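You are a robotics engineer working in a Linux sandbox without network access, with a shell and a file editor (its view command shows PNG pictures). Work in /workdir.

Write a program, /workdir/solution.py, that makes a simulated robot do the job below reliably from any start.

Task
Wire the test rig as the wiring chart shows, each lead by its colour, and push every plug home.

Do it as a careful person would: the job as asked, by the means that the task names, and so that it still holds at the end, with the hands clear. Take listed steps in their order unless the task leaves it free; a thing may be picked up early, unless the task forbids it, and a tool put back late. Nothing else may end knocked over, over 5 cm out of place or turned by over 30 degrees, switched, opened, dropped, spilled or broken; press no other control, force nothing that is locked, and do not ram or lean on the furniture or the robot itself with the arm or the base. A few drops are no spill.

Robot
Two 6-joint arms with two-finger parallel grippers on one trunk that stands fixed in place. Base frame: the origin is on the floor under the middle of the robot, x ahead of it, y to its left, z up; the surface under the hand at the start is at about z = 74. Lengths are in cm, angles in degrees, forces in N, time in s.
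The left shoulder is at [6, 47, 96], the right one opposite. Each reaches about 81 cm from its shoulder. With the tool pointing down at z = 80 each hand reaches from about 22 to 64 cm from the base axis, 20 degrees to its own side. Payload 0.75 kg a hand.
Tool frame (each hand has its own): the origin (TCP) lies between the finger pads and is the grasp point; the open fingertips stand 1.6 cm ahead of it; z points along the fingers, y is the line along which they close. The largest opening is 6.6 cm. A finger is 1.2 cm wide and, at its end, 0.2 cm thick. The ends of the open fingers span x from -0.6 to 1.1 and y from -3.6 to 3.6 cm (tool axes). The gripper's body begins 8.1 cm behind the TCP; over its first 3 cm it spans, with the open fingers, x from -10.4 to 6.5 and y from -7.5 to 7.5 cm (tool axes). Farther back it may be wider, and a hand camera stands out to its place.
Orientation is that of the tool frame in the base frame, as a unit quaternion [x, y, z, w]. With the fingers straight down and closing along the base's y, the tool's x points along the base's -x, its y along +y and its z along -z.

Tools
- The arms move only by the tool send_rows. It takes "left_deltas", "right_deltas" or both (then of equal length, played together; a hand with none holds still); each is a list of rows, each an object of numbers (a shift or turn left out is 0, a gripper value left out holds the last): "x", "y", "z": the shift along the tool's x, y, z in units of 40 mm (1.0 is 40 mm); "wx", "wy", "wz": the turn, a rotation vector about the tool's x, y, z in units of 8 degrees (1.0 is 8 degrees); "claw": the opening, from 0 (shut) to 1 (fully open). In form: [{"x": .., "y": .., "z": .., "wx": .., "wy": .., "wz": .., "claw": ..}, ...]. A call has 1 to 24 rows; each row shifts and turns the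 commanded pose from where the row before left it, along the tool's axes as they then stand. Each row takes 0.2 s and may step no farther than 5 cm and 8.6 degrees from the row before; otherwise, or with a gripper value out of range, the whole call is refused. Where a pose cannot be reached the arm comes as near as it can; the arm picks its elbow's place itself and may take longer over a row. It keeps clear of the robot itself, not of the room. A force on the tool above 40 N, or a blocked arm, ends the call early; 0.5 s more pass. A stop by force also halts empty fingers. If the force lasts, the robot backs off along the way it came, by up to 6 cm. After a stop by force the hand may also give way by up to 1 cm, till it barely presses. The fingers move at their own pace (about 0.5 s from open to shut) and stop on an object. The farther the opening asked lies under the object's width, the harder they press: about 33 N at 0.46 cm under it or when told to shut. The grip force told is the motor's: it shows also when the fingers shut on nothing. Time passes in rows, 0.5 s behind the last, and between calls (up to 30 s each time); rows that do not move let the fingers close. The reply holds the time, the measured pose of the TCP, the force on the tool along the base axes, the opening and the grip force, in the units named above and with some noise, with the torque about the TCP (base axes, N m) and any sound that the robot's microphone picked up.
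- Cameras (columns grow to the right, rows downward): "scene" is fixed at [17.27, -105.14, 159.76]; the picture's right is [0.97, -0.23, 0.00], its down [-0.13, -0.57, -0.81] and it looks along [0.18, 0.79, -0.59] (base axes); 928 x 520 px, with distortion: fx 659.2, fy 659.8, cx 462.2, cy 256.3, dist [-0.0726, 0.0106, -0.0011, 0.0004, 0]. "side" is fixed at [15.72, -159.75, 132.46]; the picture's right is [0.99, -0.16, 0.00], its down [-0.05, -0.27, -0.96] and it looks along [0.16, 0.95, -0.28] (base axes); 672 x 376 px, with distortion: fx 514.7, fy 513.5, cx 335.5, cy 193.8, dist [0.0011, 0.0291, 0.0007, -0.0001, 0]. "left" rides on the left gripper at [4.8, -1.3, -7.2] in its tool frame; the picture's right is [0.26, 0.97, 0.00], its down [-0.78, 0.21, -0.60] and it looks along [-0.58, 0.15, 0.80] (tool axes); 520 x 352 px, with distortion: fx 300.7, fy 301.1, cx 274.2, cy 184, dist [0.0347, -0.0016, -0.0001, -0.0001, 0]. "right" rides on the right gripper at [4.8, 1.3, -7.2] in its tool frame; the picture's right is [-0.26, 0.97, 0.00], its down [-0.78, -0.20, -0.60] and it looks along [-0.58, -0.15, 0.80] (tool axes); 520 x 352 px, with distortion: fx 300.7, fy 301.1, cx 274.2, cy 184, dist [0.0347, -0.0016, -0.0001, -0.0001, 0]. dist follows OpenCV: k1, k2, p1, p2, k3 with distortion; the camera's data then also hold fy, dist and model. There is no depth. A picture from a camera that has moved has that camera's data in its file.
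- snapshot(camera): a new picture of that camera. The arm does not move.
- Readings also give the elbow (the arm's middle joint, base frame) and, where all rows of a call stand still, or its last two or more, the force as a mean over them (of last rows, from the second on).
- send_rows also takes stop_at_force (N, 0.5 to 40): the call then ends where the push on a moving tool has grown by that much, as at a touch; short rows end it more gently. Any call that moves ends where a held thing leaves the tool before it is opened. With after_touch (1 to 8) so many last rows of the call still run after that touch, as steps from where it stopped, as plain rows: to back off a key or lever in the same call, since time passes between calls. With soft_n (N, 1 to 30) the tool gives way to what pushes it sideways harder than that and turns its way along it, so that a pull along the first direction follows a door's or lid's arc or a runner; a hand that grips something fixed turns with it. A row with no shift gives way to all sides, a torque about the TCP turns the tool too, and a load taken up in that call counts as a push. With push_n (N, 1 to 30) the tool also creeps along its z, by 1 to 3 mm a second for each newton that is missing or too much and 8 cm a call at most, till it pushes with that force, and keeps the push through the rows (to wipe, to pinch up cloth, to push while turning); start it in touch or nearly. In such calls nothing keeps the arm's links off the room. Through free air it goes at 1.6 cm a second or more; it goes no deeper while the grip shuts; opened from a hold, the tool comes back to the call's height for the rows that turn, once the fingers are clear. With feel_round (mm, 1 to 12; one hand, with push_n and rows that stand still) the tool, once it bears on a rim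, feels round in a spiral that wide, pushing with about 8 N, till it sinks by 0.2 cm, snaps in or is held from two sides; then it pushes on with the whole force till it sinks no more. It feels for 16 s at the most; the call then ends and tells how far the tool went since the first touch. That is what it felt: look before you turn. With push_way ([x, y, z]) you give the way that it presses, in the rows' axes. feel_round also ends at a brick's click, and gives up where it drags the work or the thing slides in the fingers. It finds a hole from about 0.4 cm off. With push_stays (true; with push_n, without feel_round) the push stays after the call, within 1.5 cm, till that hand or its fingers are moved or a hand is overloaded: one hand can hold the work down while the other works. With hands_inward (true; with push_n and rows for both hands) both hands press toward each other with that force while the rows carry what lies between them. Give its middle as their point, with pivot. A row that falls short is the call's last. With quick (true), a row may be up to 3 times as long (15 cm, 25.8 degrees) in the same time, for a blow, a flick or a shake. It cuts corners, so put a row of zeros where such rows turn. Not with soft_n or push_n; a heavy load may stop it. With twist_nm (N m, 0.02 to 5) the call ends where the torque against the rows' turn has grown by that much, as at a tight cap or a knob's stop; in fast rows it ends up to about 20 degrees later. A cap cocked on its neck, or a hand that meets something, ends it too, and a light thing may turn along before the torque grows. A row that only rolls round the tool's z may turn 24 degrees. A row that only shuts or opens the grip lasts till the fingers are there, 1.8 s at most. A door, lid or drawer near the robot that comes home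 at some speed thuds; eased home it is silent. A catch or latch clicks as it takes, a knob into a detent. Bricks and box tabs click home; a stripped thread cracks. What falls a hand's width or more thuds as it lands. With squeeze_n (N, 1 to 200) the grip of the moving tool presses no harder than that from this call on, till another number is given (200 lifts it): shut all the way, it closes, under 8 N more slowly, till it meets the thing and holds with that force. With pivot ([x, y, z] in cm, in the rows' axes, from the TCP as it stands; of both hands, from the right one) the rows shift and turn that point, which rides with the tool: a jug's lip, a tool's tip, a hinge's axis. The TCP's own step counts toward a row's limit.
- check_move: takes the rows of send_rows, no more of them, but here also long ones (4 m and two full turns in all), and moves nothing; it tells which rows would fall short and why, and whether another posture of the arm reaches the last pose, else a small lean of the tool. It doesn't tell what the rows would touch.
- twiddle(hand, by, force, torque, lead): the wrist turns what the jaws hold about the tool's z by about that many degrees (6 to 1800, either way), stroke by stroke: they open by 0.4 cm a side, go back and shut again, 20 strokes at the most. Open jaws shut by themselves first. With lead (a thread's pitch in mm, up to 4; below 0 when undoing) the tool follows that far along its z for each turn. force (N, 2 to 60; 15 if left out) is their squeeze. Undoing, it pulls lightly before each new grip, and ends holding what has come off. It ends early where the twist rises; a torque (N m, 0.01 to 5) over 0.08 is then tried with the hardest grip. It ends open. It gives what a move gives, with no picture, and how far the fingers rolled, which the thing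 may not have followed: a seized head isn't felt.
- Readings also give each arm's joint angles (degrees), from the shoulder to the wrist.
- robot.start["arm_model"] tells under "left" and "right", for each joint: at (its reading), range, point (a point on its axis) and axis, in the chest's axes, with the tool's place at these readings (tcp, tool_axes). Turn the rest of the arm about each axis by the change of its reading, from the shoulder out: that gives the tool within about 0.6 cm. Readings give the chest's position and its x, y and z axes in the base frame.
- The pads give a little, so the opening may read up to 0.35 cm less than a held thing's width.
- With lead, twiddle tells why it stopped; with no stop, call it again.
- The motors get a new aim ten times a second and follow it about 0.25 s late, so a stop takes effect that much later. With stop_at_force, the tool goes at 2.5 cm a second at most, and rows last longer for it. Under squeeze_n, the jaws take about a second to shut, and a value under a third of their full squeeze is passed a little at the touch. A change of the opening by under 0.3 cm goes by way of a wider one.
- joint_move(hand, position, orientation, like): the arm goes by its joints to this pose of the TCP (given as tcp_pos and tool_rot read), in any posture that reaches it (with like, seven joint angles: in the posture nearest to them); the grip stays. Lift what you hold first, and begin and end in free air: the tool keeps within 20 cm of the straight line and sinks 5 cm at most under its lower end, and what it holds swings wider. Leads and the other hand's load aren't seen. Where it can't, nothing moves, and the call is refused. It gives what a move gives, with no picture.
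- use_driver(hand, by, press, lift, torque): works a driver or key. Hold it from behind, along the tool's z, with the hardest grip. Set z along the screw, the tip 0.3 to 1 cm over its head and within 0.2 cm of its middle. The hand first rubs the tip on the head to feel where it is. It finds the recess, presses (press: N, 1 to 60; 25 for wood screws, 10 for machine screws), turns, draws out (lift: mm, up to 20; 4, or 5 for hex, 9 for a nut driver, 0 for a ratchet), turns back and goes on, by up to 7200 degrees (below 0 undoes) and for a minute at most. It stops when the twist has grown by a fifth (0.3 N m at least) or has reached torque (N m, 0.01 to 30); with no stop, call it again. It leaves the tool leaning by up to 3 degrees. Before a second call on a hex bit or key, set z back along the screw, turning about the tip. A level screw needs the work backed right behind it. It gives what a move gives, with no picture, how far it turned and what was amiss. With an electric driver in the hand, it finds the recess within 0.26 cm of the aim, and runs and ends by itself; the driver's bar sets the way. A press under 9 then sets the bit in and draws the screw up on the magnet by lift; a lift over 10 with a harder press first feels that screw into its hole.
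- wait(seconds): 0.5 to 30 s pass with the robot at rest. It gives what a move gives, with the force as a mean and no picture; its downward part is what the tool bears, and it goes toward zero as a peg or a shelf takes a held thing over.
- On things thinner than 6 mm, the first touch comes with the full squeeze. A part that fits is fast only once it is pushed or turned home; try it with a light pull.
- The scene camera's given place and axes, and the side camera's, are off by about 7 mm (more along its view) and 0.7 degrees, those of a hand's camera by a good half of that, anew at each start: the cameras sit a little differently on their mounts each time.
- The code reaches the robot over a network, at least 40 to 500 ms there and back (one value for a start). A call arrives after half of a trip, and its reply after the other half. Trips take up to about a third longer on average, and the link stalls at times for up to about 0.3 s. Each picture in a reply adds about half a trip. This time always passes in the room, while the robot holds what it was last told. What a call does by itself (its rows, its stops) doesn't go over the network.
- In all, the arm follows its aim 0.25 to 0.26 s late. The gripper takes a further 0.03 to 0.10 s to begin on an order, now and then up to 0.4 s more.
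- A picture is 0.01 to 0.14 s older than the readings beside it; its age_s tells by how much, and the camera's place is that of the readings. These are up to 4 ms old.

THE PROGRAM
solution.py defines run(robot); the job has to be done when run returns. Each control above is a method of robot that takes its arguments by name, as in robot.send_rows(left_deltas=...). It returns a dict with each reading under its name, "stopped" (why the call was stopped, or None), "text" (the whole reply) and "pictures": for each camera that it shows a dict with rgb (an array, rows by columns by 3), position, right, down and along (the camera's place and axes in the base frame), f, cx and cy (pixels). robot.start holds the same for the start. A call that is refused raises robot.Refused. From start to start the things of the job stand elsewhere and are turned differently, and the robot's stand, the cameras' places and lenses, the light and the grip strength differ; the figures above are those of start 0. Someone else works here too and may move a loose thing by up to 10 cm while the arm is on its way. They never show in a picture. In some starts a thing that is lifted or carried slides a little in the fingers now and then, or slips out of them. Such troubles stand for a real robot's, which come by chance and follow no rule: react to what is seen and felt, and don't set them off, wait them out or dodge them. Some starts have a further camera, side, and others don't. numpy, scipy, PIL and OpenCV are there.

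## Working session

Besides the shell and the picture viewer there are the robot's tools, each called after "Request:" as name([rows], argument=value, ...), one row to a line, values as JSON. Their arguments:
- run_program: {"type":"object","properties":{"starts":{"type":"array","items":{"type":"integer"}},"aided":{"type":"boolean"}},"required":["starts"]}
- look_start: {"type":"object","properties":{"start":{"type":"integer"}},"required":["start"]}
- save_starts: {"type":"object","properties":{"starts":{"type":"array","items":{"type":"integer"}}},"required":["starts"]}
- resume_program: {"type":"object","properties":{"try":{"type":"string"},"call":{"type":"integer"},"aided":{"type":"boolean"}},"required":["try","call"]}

Start 0 reads:
time_s: 0.0
left_tcp_pos: [38.12, 16.88, 98.56]
left_tool_rot: [0.002, 1.0, 0.005, -0.006]
left_force: [0.9, -0.3, 0.4]
left_torque: [0.05, 0.02, 0.01]
left_gripper_width: 6.61
left_grip_force: 0.2
left_joint angles: [43.2, 17.4, 0.0, 80.8, 0.1, 82.7, 42.9]
left_elbow: [16.52, 36.87, 122.81]
right_tcp_pos: [33.54, -10.77, 98.52]
right_tool_rot: [-0.003, 1.0, -0.007, -0.004]
right_force: [0.1, -0.5, 0.1]
right_torque: [0.03, 0.02, 0.0]
right_gripper_width: 6.61
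right_grip_force: 0.1
right_joint angles: [52.8, 20.4, 0.0, 76.3, -0.1, 84.2, 52.5]
right_elbow: [15.84, -34.18, 121.77]
chest position: [0.02, 0.0, 95.99]
chest axes: [[1.0, 0.0004, 0.0], [-0.0004, 1.0, 0.0], [0.0, 0.0, 1.0]]
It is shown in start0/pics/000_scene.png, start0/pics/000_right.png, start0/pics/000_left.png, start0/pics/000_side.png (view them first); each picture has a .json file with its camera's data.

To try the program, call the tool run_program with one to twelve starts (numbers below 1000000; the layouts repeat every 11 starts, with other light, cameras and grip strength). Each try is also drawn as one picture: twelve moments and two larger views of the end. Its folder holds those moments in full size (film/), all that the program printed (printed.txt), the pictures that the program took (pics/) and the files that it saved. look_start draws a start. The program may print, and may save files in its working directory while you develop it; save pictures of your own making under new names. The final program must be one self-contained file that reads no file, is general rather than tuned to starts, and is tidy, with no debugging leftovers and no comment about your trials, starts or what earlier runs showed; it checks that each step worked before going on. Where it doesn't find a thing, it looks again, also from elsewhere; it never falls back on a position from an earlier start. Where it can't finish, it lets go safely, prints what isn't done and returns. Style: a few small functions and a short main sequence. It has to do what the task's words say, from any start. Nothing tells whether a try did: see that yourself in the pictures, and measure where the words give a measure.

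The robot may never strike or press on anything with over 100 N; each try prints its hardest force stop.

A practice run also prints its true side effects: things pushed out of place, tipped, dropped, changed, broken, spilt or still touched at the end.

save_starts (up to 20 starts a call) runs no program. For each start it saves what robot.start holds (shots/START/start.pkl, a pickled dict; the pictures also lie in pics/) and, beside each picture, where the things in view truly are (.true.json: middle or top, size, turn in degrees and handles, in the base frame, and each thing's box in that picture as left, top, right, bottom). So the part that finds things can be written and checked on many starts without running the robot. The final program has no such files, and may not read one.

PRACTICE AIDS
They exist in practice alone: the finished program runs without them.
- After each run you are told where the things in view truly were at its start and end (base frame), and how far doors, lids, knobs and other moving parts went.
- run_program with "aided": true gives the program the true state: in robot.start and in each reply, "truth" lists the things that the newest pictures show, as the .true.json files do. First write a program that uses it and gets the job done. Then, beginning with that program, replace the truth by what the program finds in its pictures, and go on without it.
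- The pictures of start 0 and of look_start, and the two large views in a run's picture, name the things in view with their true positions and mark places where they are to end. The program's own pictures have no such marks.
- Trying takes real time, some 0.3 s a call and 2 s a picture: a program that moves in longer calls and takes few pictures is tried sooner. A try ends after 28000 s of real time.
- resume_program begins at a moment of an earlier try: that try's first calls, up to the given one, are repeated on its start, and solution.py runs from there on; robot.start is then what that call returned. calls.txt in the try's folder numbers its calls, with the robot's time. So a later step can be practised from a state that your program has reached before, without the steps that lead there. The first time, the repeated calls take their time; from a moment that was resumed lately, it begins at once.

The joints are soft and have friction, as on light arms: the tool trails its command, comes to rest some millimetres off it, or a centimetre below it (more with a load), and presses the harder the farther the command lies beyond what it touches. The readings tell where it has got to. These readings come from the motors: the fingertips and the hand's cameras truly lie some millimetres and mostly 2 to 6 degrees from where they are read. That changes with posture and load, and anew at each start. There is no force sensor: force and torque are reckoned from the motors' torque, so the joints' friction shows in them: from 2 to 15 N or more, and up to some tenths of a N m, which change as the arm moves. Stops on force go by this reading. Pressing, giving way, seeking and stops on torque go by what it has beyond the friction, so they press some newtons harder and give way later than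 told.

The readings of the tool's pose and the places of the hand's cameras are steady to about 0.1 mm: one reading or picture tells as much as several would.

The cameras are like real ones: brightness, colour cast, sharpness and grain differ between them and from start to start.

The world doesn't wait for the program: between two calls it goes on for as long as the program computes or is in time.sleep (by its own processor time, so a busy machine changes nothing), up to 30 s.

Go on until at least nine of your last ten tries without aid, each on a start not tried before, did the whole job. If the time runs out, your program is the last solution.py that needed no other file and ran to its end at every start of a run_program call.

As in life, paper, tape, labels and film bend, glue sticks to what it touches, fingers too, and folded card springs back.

```bash
cd /workdir; ls -laR . | head -50; cat start0/pics/*.json; nproc; free -g; python3 -c "import cv2, scipy, numpy, sys; print(cv2.__version__, scipy.__version__, numpy.__version__, sys.version)"; pip list 2>/dev/null
```

```text
.:
total 16
drwxr-xr-x  4 agent agent 4096 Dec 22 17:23 .
drwxr-xr-x 22 root  root  4096 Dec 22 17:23 ..
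drwxr-xr-x  2 agent agent 4096 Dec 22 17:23 pics
drwxr-xr-x  3 agent agent 4096 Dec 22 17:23 start0

./pics:
total 8
drwxr-xr-x 2 agent agent 4096 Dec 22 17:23 .
drwxr-xr-x 4 agent agent 4096 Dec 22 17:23 ..

./start0:
total 12
drwxr-xr-x 3 agent agent 4096 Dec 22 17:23 .
drwxr-xr-x 4 agent agent 4096 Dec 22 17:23 ..
drwxr-xr-x 2 agent agent 4096 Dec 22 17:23 pics

./start0/pics:
total 1360
drwxr-xr-x 2 agent agent   4096 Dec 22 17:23 .
drwxr-xr-x 3 agent agent   4096 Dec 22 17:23 ..
-rw-r--r-- 1 agent agent    274 Jan  1  1970 000_left.json
-rw-r--r-- 1 agent agent 242984 Jan  1  1970 000_left.png
-rw-r--r-- 1 agent agent    278 Jan  1  1970 000_right.json
-rw-r--r-- 1 agent agent 244704 Jan  1  1970 000_right.png
-rw-r--r-- 1 agent agent    277 Jan  1  1970 000_scene.json
-rw-r--r-- 1 agent agent 578384 Jan  1  1970 000_scene.png
-rw-r--r-- 1 agent agent    276 Jan  1  1970 000_side.json
-rw-r--r-- 1 agent agent 294095 Jan  1  1970 000_side.png
{"position": [33.36, 15.47, 105.85], "right": [-0.2529, 0.9674, 0.0118], "down": [0.7829, 0.1975, 0.59], "along": [0.5684, 0.1584, -0.8073], "f": 300.7, "cx": 274.2, "cy": 184.0, "fy": 301.1, "dist": [0.0347, -0.0016, -0.0001, -0.0001, 0], "model": "radial", "age_s": 0.034}{"position": [28.79, -9.33, 105.79], "right": [0.2499, 0.9681, -0.0164], "down": [0.7815, -0.1917, 0.5937], "along": [0.5716, -0.1612, -0.8045], "f": 300.7, "cx": 274.2, "cy": 184.0, "fy": 301.1, "dist": [0.0347, -0.0016, -0.0001, -0.0001, 0], "model": "radial", "age_s": 0.039}{"position": [17.27, -105.14, 159.76], "right": [0.9736, -0.2281, 0.0], "down": [-0.1345, -0.5741, -0.8077], "along": [0.1842, 0.7864, -0.5896], "f": 659.2, "cx": 462.2, "cy": 256.3, "fy": 659.8, "dist": [-0.0726, 0.0106, -0.0011, 0.0004, 0], "model": "radial", "age_s": 0.107}{"position":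 [15.72, -159.75, 132.46], "right": [0.9865, -0.1639, 0.0], "down": [-0.0452, -0.2723, -0.9611], "along": [0.1575, 0.9481, -0.2761], "f": 514.7, "cx": 335.5, "cy": 193.8, "fy": 513.5, "dist": [0.0011, 0.0291, 0.0007, -0.0001, 0], "model": "radial", "age_s": 0.061}2
               total        used        free      shared  buff/cache   available
Mem:               3           0           3           0           0           3
Swap:              0           0           0
4.12.0 1.16.1 2.3.5 3.13.15 (main, Aug  5 2026, 12:25:43) [GCC 15.3.0]
```

View /workdir/start0/pics/000_scene.png

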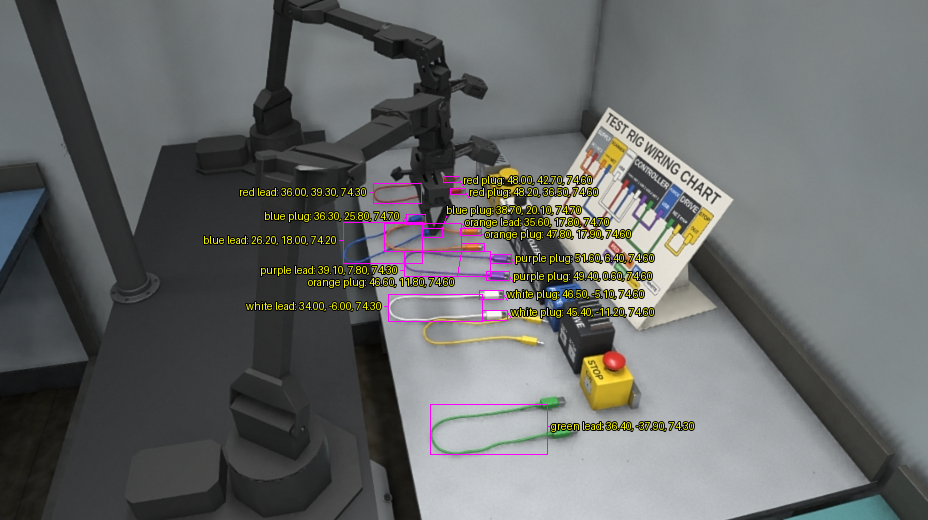

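View /workdir/start0/pics/000_right.png

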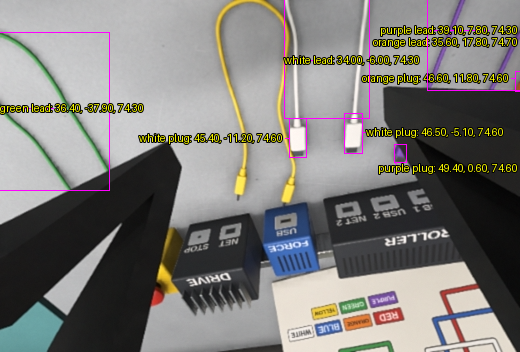

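View /workdir/start0/pics/000_left.png

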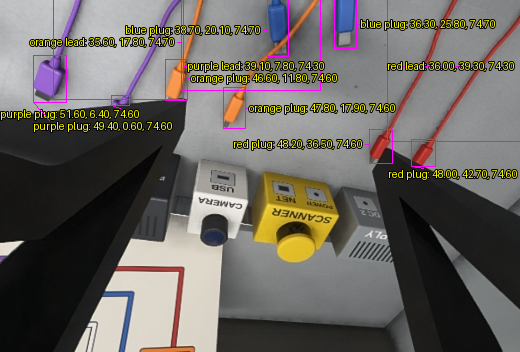

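View /workdir/start0/pics/000_side.png

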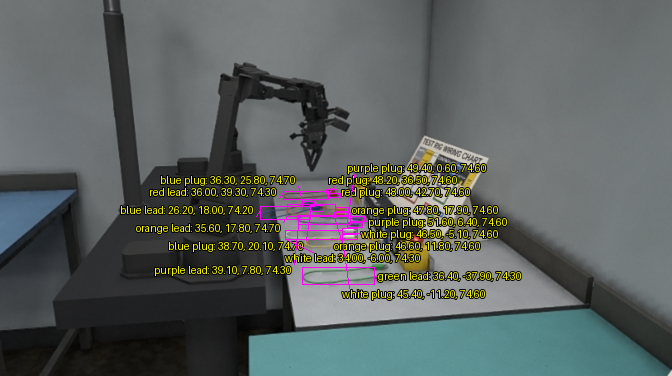

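Request:
save_starts(starts=[0,1,2,3,4,5,6,7,8,9,10,11,12,13,14,15,16,17,18,19])

```text
shots/0: start.pkl, pics/000_scene.true.json, pics/000_right.true.json, pics/000_left.true.json, pics/000_side.true.json
shots/1: start.pkl, pics/000_scene.true.json, pics/000_right.true.json, pics/000_left.true.json, pics/000_side.true.json
shots/2: start.pkl, pics/000_scene.true.json, pics/000_right.true.json, pics/000_left.true.json, pics/000_side.true.json
shots/3: start.pkl, pics/000_scene.true.json, pics/000_right.true.json, pics/000_left.true.json, pics/000_side.true.json
shots/4: start.pkl, pics/000_scene.true.json, pics/000_right.true.json, pics/000_left.true.json, pics/000_side.true.json
shots/5: start.pkl, pics/000_scene.true.json, pics/000_right.true.json, pics/000_left.true.json, pics/000_side.true.json
shots/6: start.pkl, pics/000_scene.true.json, pics/000_right.true.json, pics/000_left.true.json, pics/000_side.true.json
shots/7: start.pkl, pics/000_scene.true.json, pics/000_right.true.json, pics/000_left.true.json, pics/000_side.true.json
shots/8: start.pkl, pics/000_scene.true.json, pics/000_right.true.json, pics/000_left.true.json, pics/000_side.true.json
shots/9: start.pkl, pics/000_scene.true.json, pics/000_right.true.json, pics/000_left.true.json, pics/000_side.true.json
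shots/10: start.pkl, pics/000_scene.true.json, pics/000_right.true.json, pics/000_left.true.json, pics/000_side.true.json
shots/11: start.pkl, pics/000_scene.true.json, pics/000_right.true.json, pics/000_left.true.json, pics/000_side.true.json
shots/12: start.pkl, pics/000_scene.true.json, pics/000_right.true.json, pics/000_left.true.json, pics/000_side.true.json
shots/13: start.pkl, pics/000_scene.true.json, pics/000_right.true.json, pics/000_left.true.json, pics/000_side.true.json
shots/14: start.pkl, pics/000_scene.true.json, pics/000_right.true.json, pics/000_left.true.json, pics/000_side.true.json
shots/15: start.pkl, pics/000_scene.true.json, pics/000_right.true.json, pics/000_left.true.json, pics/000_side.true.json
shots/16: start.pkl, pics/000_scene.true.json, pics/000_right.true.json, pics/000_left.true.json, pics/000_side.true.json
shots/17: start.pkl, pics/000_scene.true.json, pics/000_right.true.json, pics/000_left.true.json, pics/000_side.true.json
shots/18: start.pkl, pics/000_scene.true.json, pics/000_right.true.json, pics/000_left.true.json, pics/000_side.true.json
shots/19: start.pkl, pics/000_scene.true.json, pics/000_right.true.json, pics/000_left.true.json, pics/000_side.true.json
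```

```bash
cd /workdir; ls shots/0 shots/0/pics; cat shots/0/pics/000_scene.true.json; echo; python3 -c "
import pickle
d=pickle.load(open('shots/0/start.pkl','rb'))
for k,v in d.items():
    if k!='pictures': print(k, repr(v))
print({k:{a:(b if a!='rgb' else b.shape) for a,b in v.items()} for k,v in d['pictures'].items()})
"
```

```text
shots/0:
pics
start.pkl

shots/0/pics:
000_left.json
000_left.png
000_left.true.json
000_right.json
000_right.png
000_right.true.json
000_scene.json
000_scene.png
000_scene.true.json
000_side.json
000_side.png
000_side.true.json
{"time_s": 0.0, "things": [{"name": "red lead", "centre": [36.0, 39.3, 74.3], "corners": [[28.7, 42.0, 74.2], [28.9, 36.4, 74.2], [45.9, 36.4, 74.6], [45.8, 42.6, 74.6]], "top_z": 74.6, "box": [373, 183, 421, 203]}, {"name": "red plug", "centre": [48.0, 42.7, 74.6], "size": [1.3, 1.3, 4.8], "yaw": -89.0, "tilt": 90, "foot_top_z": [74.0, 75.3], "box": [443, 176, 459, 182]}, {"name": "red plug", "centre": [48.2, 36.5, 74.6], "size": [1.3, 1.3, 4.8], "yaw": -89.0, "tilt": 90, "foot_top_z": [74.0, 75.3], "box": [450, 188, 465, 194]}, {"name": "orange lead", "centre": [35.6, 17.8, 74.7], "corners": [[28.5, 16.1, 74.6], [44.4, 12.2, 74.6], [45.6, 18.3, 74.6], [30.1, 22.8, 74.5]], "top_z": 75.7, "box": [384, 223, 461, 251]}, {"name": "orange plug", "centre": [47.8, 17.9, 74.6], "size": [1.3, 1.3, 4.8], "yaw": -101.0, "tilt": 90, "foot_top_z": [74.0, 75.3], "box": [460, 228, 481, 235]}, {"name": "orange plug", "centre": [46.6, 11.8, 74.6], "size": [1.3, 1.3, 4.8], "yaw": -101.0, "tilt": 90, "foot_top_z": [74.0, 75.3], "box": [461, 243, 484, 251]}, {"name": "blue lead", "centre": [26.2, 18.0, 74.2], "corners": [[18.9, 17.6, 73.9], [20.7, 12.5, 74.0], [36.5, 19.1, 74.7], [34.1, 24.8, 74.7]], "top_z": 74.7, "box": [343,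 222, 422, 263]}, {"name": "blue plug", "centre": [36.3, 25.8, 74.7], "size": [1.6, 1.4, 5.2], "yaw": -67.0, "tilt": 90, "foot_top_z": [74.0, 75.4], "box": [406, 214, 425, 224]}, {"name": "blue plug", "centre": [38.7, 20.1, 74.7], "size": [1.6, 1.4, 5.2], "yaw": -67.0, "tilt": 90, "foot_top_z": [74.0, 75.4], "box": [421, 228, 442, 237]}, {"name": "white lead", "centre": [34.0, -6.0, 74.3], "corners": [[26.3, -7.0, 74.2], [43.2, -10.8, 74.6], [44.3, -4.7, 74.6], [27.1, -2.2, 74.2]], "top_z": 74.6, "box": [388, 294, 482, 321]}, {"name": "white plug", "centre": [46.5, -5.1, 74.6], "size": [1.8, 1.2, 4.8], "yaw": -100.0, "tilt": 90, "foot_top_z": [74.0, 75.2], "box": [479, 290, 503, 299]}, {"name": "white plug", "centre": [45.4, -11.2, 74.6], "size": [1.8, 1.2, 4.8], "yaw": -100.0, "tilt": 90, "foot_top_z": [74.0, 75.2], "box": [482, 310, 507, 320]}, {"name": "purple lead", "centre": [39.1, 7.8, 74.3], "corners": [[31.4, 7.8, 74.2], [47.3, 1.4, 74.6], [49.5, 7.2, 74.6], [32.9, 13.0, 74.2]], "top_z": 74.6, "box": [404, 251, 490, 276]}, {"name": "purple plug", "centre": [51.6, 6.4, 74.6], "size": [1.8, 1.2, 4.8], "yaw": -111.0, "tilt": 90, "foot_top_z": [74.0, 75.2], "box": [490, 254, 511, 263]}, {"name": "purple plug", "centre": [49.4, 0.6, 74.6], "size": [1.8, 1.2, 4.8], "yaw": -111.0, "tilt": 90, "foot_top_z": [74.0, 75.2], "box": [486, 271, 509, 280]}, {"name": "green lead", "centre": [36.4, -37.9, 74.3], "corners": [[28.9, -40.1, 74.2], [46.3, -41.2, 74.7], [46.4, -35.0, 74.7], [29.0, -35.2, 74.2]], "top_z": 74.7, "box": [430, 404, 547, 454]}]}
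stopped None
text 'time_s: 0.0\nleft_tcp_pos: [38.12, 16.88, 98.56]\nleft_tool_rot: [0.002, 1.0, 0.005, -0.006]\nleft_force: [0.9, -0.3, 0.4]\nleft_torque: [0.05, 0.02, 0.01]\nleft_gripper_width: 6.61\nleft_grip_force: 0.2\nleft_joint angles: [43.2, 17.4, 0.0, 80.8, 0.1, 82.7, 42.9]\nleft_elbow: [16.52, 36.87, 122.81]\nright_tcp_pos: [33.54, -10.77, 98.52]\nright_tool_rot: [-0.003, 1.0, -0.007, -0.004]\nright_force: [0.1, -0.5, 0.1]\nright_torque: [0.03, 0.02, 0.0]\nright_gripper_width: 6.61\nright_grip_force: 0.1\nright_joint angles: [52.8, 20.4, 0.0, 76.3, -0.1, 84.2, 52.5]\nright_elbow: [15.84, -34.18, 121.77]\nchest position: [0.02, 0.0, 95.99]\nchest axes: [[1.0, 0.0004, 0.0], [-0.0004, 1.0, 0.0], [0.0, 0.0, 1.0]]'
time_s 0.0
left_tcp_pos [38.12, 16.88, 98.56]
left_tool_rot [0.002, 1.0, 0.005, -0.006]
left_force [0.9, -0.3, 0.4]
left_torque [0.05, 0.02, 0.01]
left_gripper_width 6.61
left_grip_force 0.2
left_joint angles [43.2, 17.4, 0.0, 80.8, 0.1, 82.7, 42.9]
left_elbow [16.52, 36.87, 122.81]
right_tcp_pos [33.54, -10.77, 98.52]
right_tool_rot [-0.003, 1.0, -0.007, -0.004]
right_force [0.1, -0.5, 0.1]
right_torque [0.03, 0.02, 0.0]
right_gripper_width 6.61
right_grip_force 0.1
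right_joint angles [52.8, 20.4, 0.0, 76.3, -0.1, 84.2, 52.5]
right_elbow [15.84, -34.18, 121.77]
chest position [0.02, 0.0, 95.99]
chest axes [[1.0, 0.0004, 0.0], [-0.0004, 1.0, 0.0], [0.0, 0.0, 1.0]]
arm_model {'left': {'at': [43.15, 17.42, 0.0, 80.84, 0.06, 82.66, 42.9], 'range': [[-175.0, 175.0], [-104.0, 70.0], [0.0, 0.0], [2.0, 178.0], [-175.0, 175.0], [-105.0, 126.0], [-175.0, 175.0]], 'point': [[6.0, 47.0, -4.8], [6.0, 47.0, 0.0], [6.0, 47.0, 0.0], [16.7, 36.97, 26.84], [31.13, 23.43, 23.97], [38.35, 16.67, 22.54], [38.23, 16.77, 12.06]], 'axis': [[0.0, 0.0, -1.0], [0.684, 0.7295, 0.0], [0.0, 0.0, 0.0], [0.684, 0.7295, 0.0], [-0.722, 0.6769, 0.1435], [0.6839, 0.7296, -0.001], [0.0123, -0.0102, 0.9999]], 'slides': [False, False, False, False, False, False, False], 'tcp': [38.12, 16.87, 2.57], 'tool_axes': [[-0.9999, 0.0034, 0.0115], [0.0035, 0.9999, 0.0101], [-0.0115, 0.0102, -0.9999]]}, 'right': {'at': [52.82, 20.44, 0.0, 76.33, -0.08, 84.18, 52.46], 'range': [[-175.0, 175.0], [-104.0, 70.0], [0.0, 0.0], [2.0, 178.0], [-175.0, 175.0], [-105.0, 126.0], [-175.0, 175.0]], 'point': [[6.0, -47.0, -4.8], [6.0, -47.0, 0.0], [6.0, -47.0, 0.0], [15.7, -34.21, 26.03], [27.71, -18.38, 23.67], [33.71, -10.47, 22.5], [33.61, -10.62, 12.02]], 'axis': [[0.0, 0.0, 1.0], [-0.7967, 0.6043, 0.0], [0.0, 0.0, 0.0], [-0.7967, 0.6043, 0.0], [0.6001, 0.7912, -0.1179], [-0.7968, 0.6042, -0.0015], [-0.0088, -0.0141, -0.9999]], 'slides': [False, False, False, False, False, False, False], 'tcp': [33.54, -10.75, 2.52], 'tool_axes': [[-1.0, -0.0056, 0.0081], [-0.0058, 0.9999, -0.014], [-0.008, -0.0141, -0.9999]]}}
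{'scene': {'position': array([  17.27, -105.14,  159.76]), 'right': array([ 0.9736, -0.2281,  0.    ]), 'down': array([-0.1345, -0.5741, -0.8077]), 'along': array([ 0.1842,  0.7864, -0.5896]), 'f': 659.2, 'cx': 462.2, 'cy': 256.3, 'fy': 659.8, 'dist': array([-0.0726,  0.0106, -0.0011,  0.0004,  0.    ]), 'model': 'radial', 'age_s': 0.107, 'rgb': (520, 928, 3)}, 'right': {'position': array([ 28.79,  -9.33, 105.79]), 'right': array([ 0.2499,  0.9681, -0.0164]), 'down': array([ 0.7815, -0.1917,  0.5937]), 'along': array([ 0.5716, -0.1612, -0.8045]), 'f': 300.7, 'cx': 274.2, 'cy': 184.0, 'fy': 301.1, 'dist': array([ 0.0347, -0.0016, -0.0001, -0.0001,  0.    ]), 'model': 'radial', 'age_s': 0.039, 'rgb': (352, 520, 3)}, 'left': {'position': array([ 33.36,  15.47, 105.85]), 'right': array([-0.2529,  0.9674,  0.0118]), 'down': array([0.7829, 0.1975, 0.59  ]), 'along': array([ 0.5684,  0.1584, -0.8073]), 'f': 300.7, 'cx': 274.2, 'cy': 184.0, 'fy': 301.1, 'dist': array([ 0.0347, -0.0016, -0.0001, -0.0001,  0.    ]), 'model': 'radial', 'age_s': 0.034, 'rgb': (352, 520, 3)}, 'side': {'position': array([  15.72, -159.75,  132.46]), 'right': array([ 0.9865, -0.1639,  0.    ]), 'down': array([-0.0452, -0.2723, -0.9611]), 'along': array([ 0.1575,  0.9481, -0.2761]), 'f': 514.7, 'cx': 335.5, 'cy': 193.8, 'fy': 513.5, 'dist': array([ 0.0011,  0.0291,  0.0007, -0.0001,  0.    ]), 'model': 'radial', 'age_s': 0.061, 'rgb': (376, 672, 3)}}
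```

View /workdir/shots/0/pics/000_scene.png

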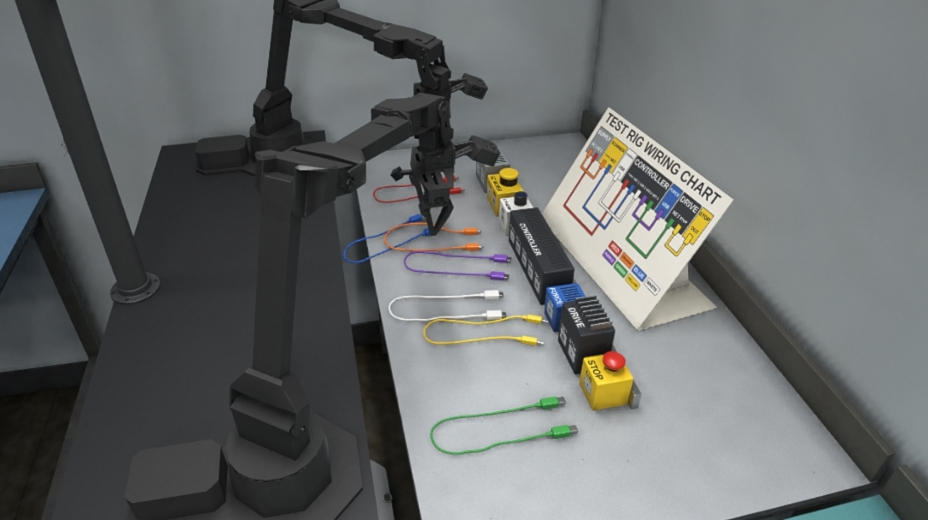

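```bash
cd /workdir; mkdir -p v; cat > mont.py <<'E'
import sys, cv2, numpy as np
def mont(files, out, cols, scale=1.0, crop=None):
    ims=[]
    for f in files:
        im=cv2.imread(f) if isinstance(f,str) else f
        if crop: im=im[crop[1]:crop[3],crop[0]:crop[2]]
        im=cv2.resize(im,None,fx=scale,fy=scale,interpolation=cv2.INTER_CUBIC if scale>1 else cv2.INTER_AREA)
        ims.append(im)
    h=max(i.shape[0] for i in ims); w=max(i.shape[1] for i in ims)
    rows=(len(ims)+cols-1)//cols
    o=np.zeros((rows*h,cols*w,3),np.uint8)
    for k,i in enumerate(ims):
        o[k//cols*h:k//cols*h+i.shape[0],k%cols*w:k%cols*w+i.shape[1]]=i
    cv2.imwrite(out,o)
E
python3 -c "
from mont import *
mont([f'shots/{i}/pics/000_scene.png' for i in range(0,6)],'v/a.png',3,1.2,(280,60,800,500))
mont([f'shots/{i}/pics/000_scene.png' for i in range(6,12)],'v/b.png',3,1.2,(280,60,800,500))
mont([f'shots/0/pics/000_scene.png'],'v/c.png',1,4,(460,90,760,430))
"; ls shots/*/pics/*side.png; cat shots/0/pics/000_right.true.json | python3 -c "
import json,sys
for t in json.load(sys.stdin)['things']: print(t)"; cat shots/*/pics/*.true.json | grep -o '"name": "[^"]*"' | sort | uniq -c
```

```text
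shots/0/pics/000_side.png
shots/1/pics/000_side.png
shots/10/pics/000_side.png
shots/11/pics/000_side.png
shots/12/pics/000_side.png
shots/13/pics/000_side.png
shots/14/pics/000_side.png
shots/15/pics/000_side.png
shots/16/pics/000_side.png
shots/17/pics/000_side.png
shots/18/pics/000_side.png
shots/19/pics/000_side.png
shots/2/pics/000_side.png
shots/3/pics/000_side.png
shots/4/pics/000_side.png
shots/5/pics/000_side.png
shots/6/pics/000_side.png
shots/7/pics/000_side.png
shots/8/pics/000_side.png
shots/9/pics/000_side.png
{'name': 'red lead', 'centre': [36.0, 39.3, 74.3], 'corners': [[28.7, 42.0, 74.2], [28.9, 36.4, 74.2], [45.9, 36.4, 74.6], [45.8, 42.6, 74.6]], 'top_z': 74.6}
{'name': 'red plug', 'centre': [48.0, 42.7, 74.6], 'size': [1.3, 1.3, 4.8], 'yaw': -89.0, 'tilt': 90, 'foot_top_z': [74.0, 75.3]}
{'name': 'red plug', 'centre': [48.2, 36.5, 74.6], 'size': [1.3, 1.3, 4.8], 'yaw': -89.0, 'tilt': 90, 'foot_top_z': [74.0, 75.3]}
{'name': 'orange lead', 'centre': [35.6, 17.8, 74.7], 'corners': [[28.5, 16.1, 74.6], [44.4, 12.2, 74.6], [45.6, 18.3, 74.6], [30.1, 22.8, 74.5]], 'top_z': 75.7, 'box': [530, 10, 552, 72]}
{'name': 'orange plug', 'centre': [47.8, 17.9, 74.6], 'size': [1.3, 1.3, 4.8], 'yaw': -101.0, 'tilt': 90, 'foot_top_z': [74.0, 75.3]}
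{'name': 'orange plug', 'centre': [46.6, 11.8, 74.6], 'size': [1.3, 1.3, 4.8], 'yaw': -101.0, 'tilt': 90, 'foot_top_z': [74.0, 75.3], 'box': [515, 71, 538, 91]}
{'name': 'blue lead', 'centre': [26.2, 18.0, 74.2], 'corners': [[18.9, 17.6, 73.9], [20.7, 12.5, 74.0], [36.5, 19.1, 74.7], [34.1, 24.8, 74.7]], 'top_z': 74.7}
{'name': 'blue plug', 'centre': [36.3, 25.8, 74.7], 'size': [1.6, 1.4, 5.2], 'yaw': -67.0, 'tilt': 90, 'foot_top_z': [74.0, 75.4]}
{'name': 'blue plug', 'centre': [38.7, 20.1, 74.7], 'size': [1.6, 1.4, 5.2], 'yaw': -67.0, 'tilt': 90, 'foot_top_z': [74.0, 75.4]}
{'name': 'white lead', 'centre': [34.0, -6.0, 74.3], 'corners': [[26.3, -7.0, 74.2], [43.2, -10.8, 74.6], [44.3, -4.7, 74.6], [27.1, -2.2, 74.2]], 'top_z': 74.6, 'box': [284, -1, 369, 118]}
{'name': 'white plug', 'centre': [46.5, -5.1, 74.6], 'size': [1.8, 1.2, 4.8], 'yaw': -100.0, 'tilt': 90, 'foot_top_z': [74.0, 75.2], 'box': [344, 113, 362, 153]}
{'name': 'white plug', 'centre': [45.4, -11.2, 74.6], 'size': [1.8, 1.2, 4.8], 'yaw': -100.0, 'tilt': 90, 'foot_top_z': [74.0, 75.2], 'box': [289, 118, 306, 157]}
{'name': 'purple lead', 'centre': [39.1, 7.8, 74.3], 'corners': [[31.4, 7.8, 74.2], [47.3, 1.4, 74.6], [49.5, 7.2, 74.6], [32.9, 13.0, 74.2]], 'top_z': 74.6, 'box': [427, -5, 550, 90]}
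{'name': 'purple plug', 'centre': [51.6, 6.4, 74.6], 'size': [1.8, 1.2, 4.8], 'yaw': -111.0, 'tilt': 90, 'foot_top_z': [74.0, 75.2]}
{'name': 'purple plug', 'centre': [49.4, 0.6, 74.6], 'size': [1.8, 1.2, 4.8], 'yaw': -111.0, 'tilt': 90, 'foot_top_z': [74.0, 75.2], 'box': [394, 144, 406, 162]}
{'name': 'green lead', 'centre': [36.4, -37.9, 74.3], 'corners': [[28.9, -40.1, 74.2], [46.3, -41.2, 74.7], [46.4, -35.0, 74.7], [29.0, -35.2, 74.2]], 'top_z': 74.7, 'box': [-3, 32, 109, 190]}
     80 "name": "blue lead"
    160 "name": "blue plug"
     80 "name": "green lead"
     80 "name": "orange lead"
    160 "name": "orange plug"
     80 "name": "purple lead"
    160 "name": "purple plug"
     80 "name": "red lead"
    160 "name": "red plug"
     80 "name": "white lead"
    160 "name": "white plug"
```

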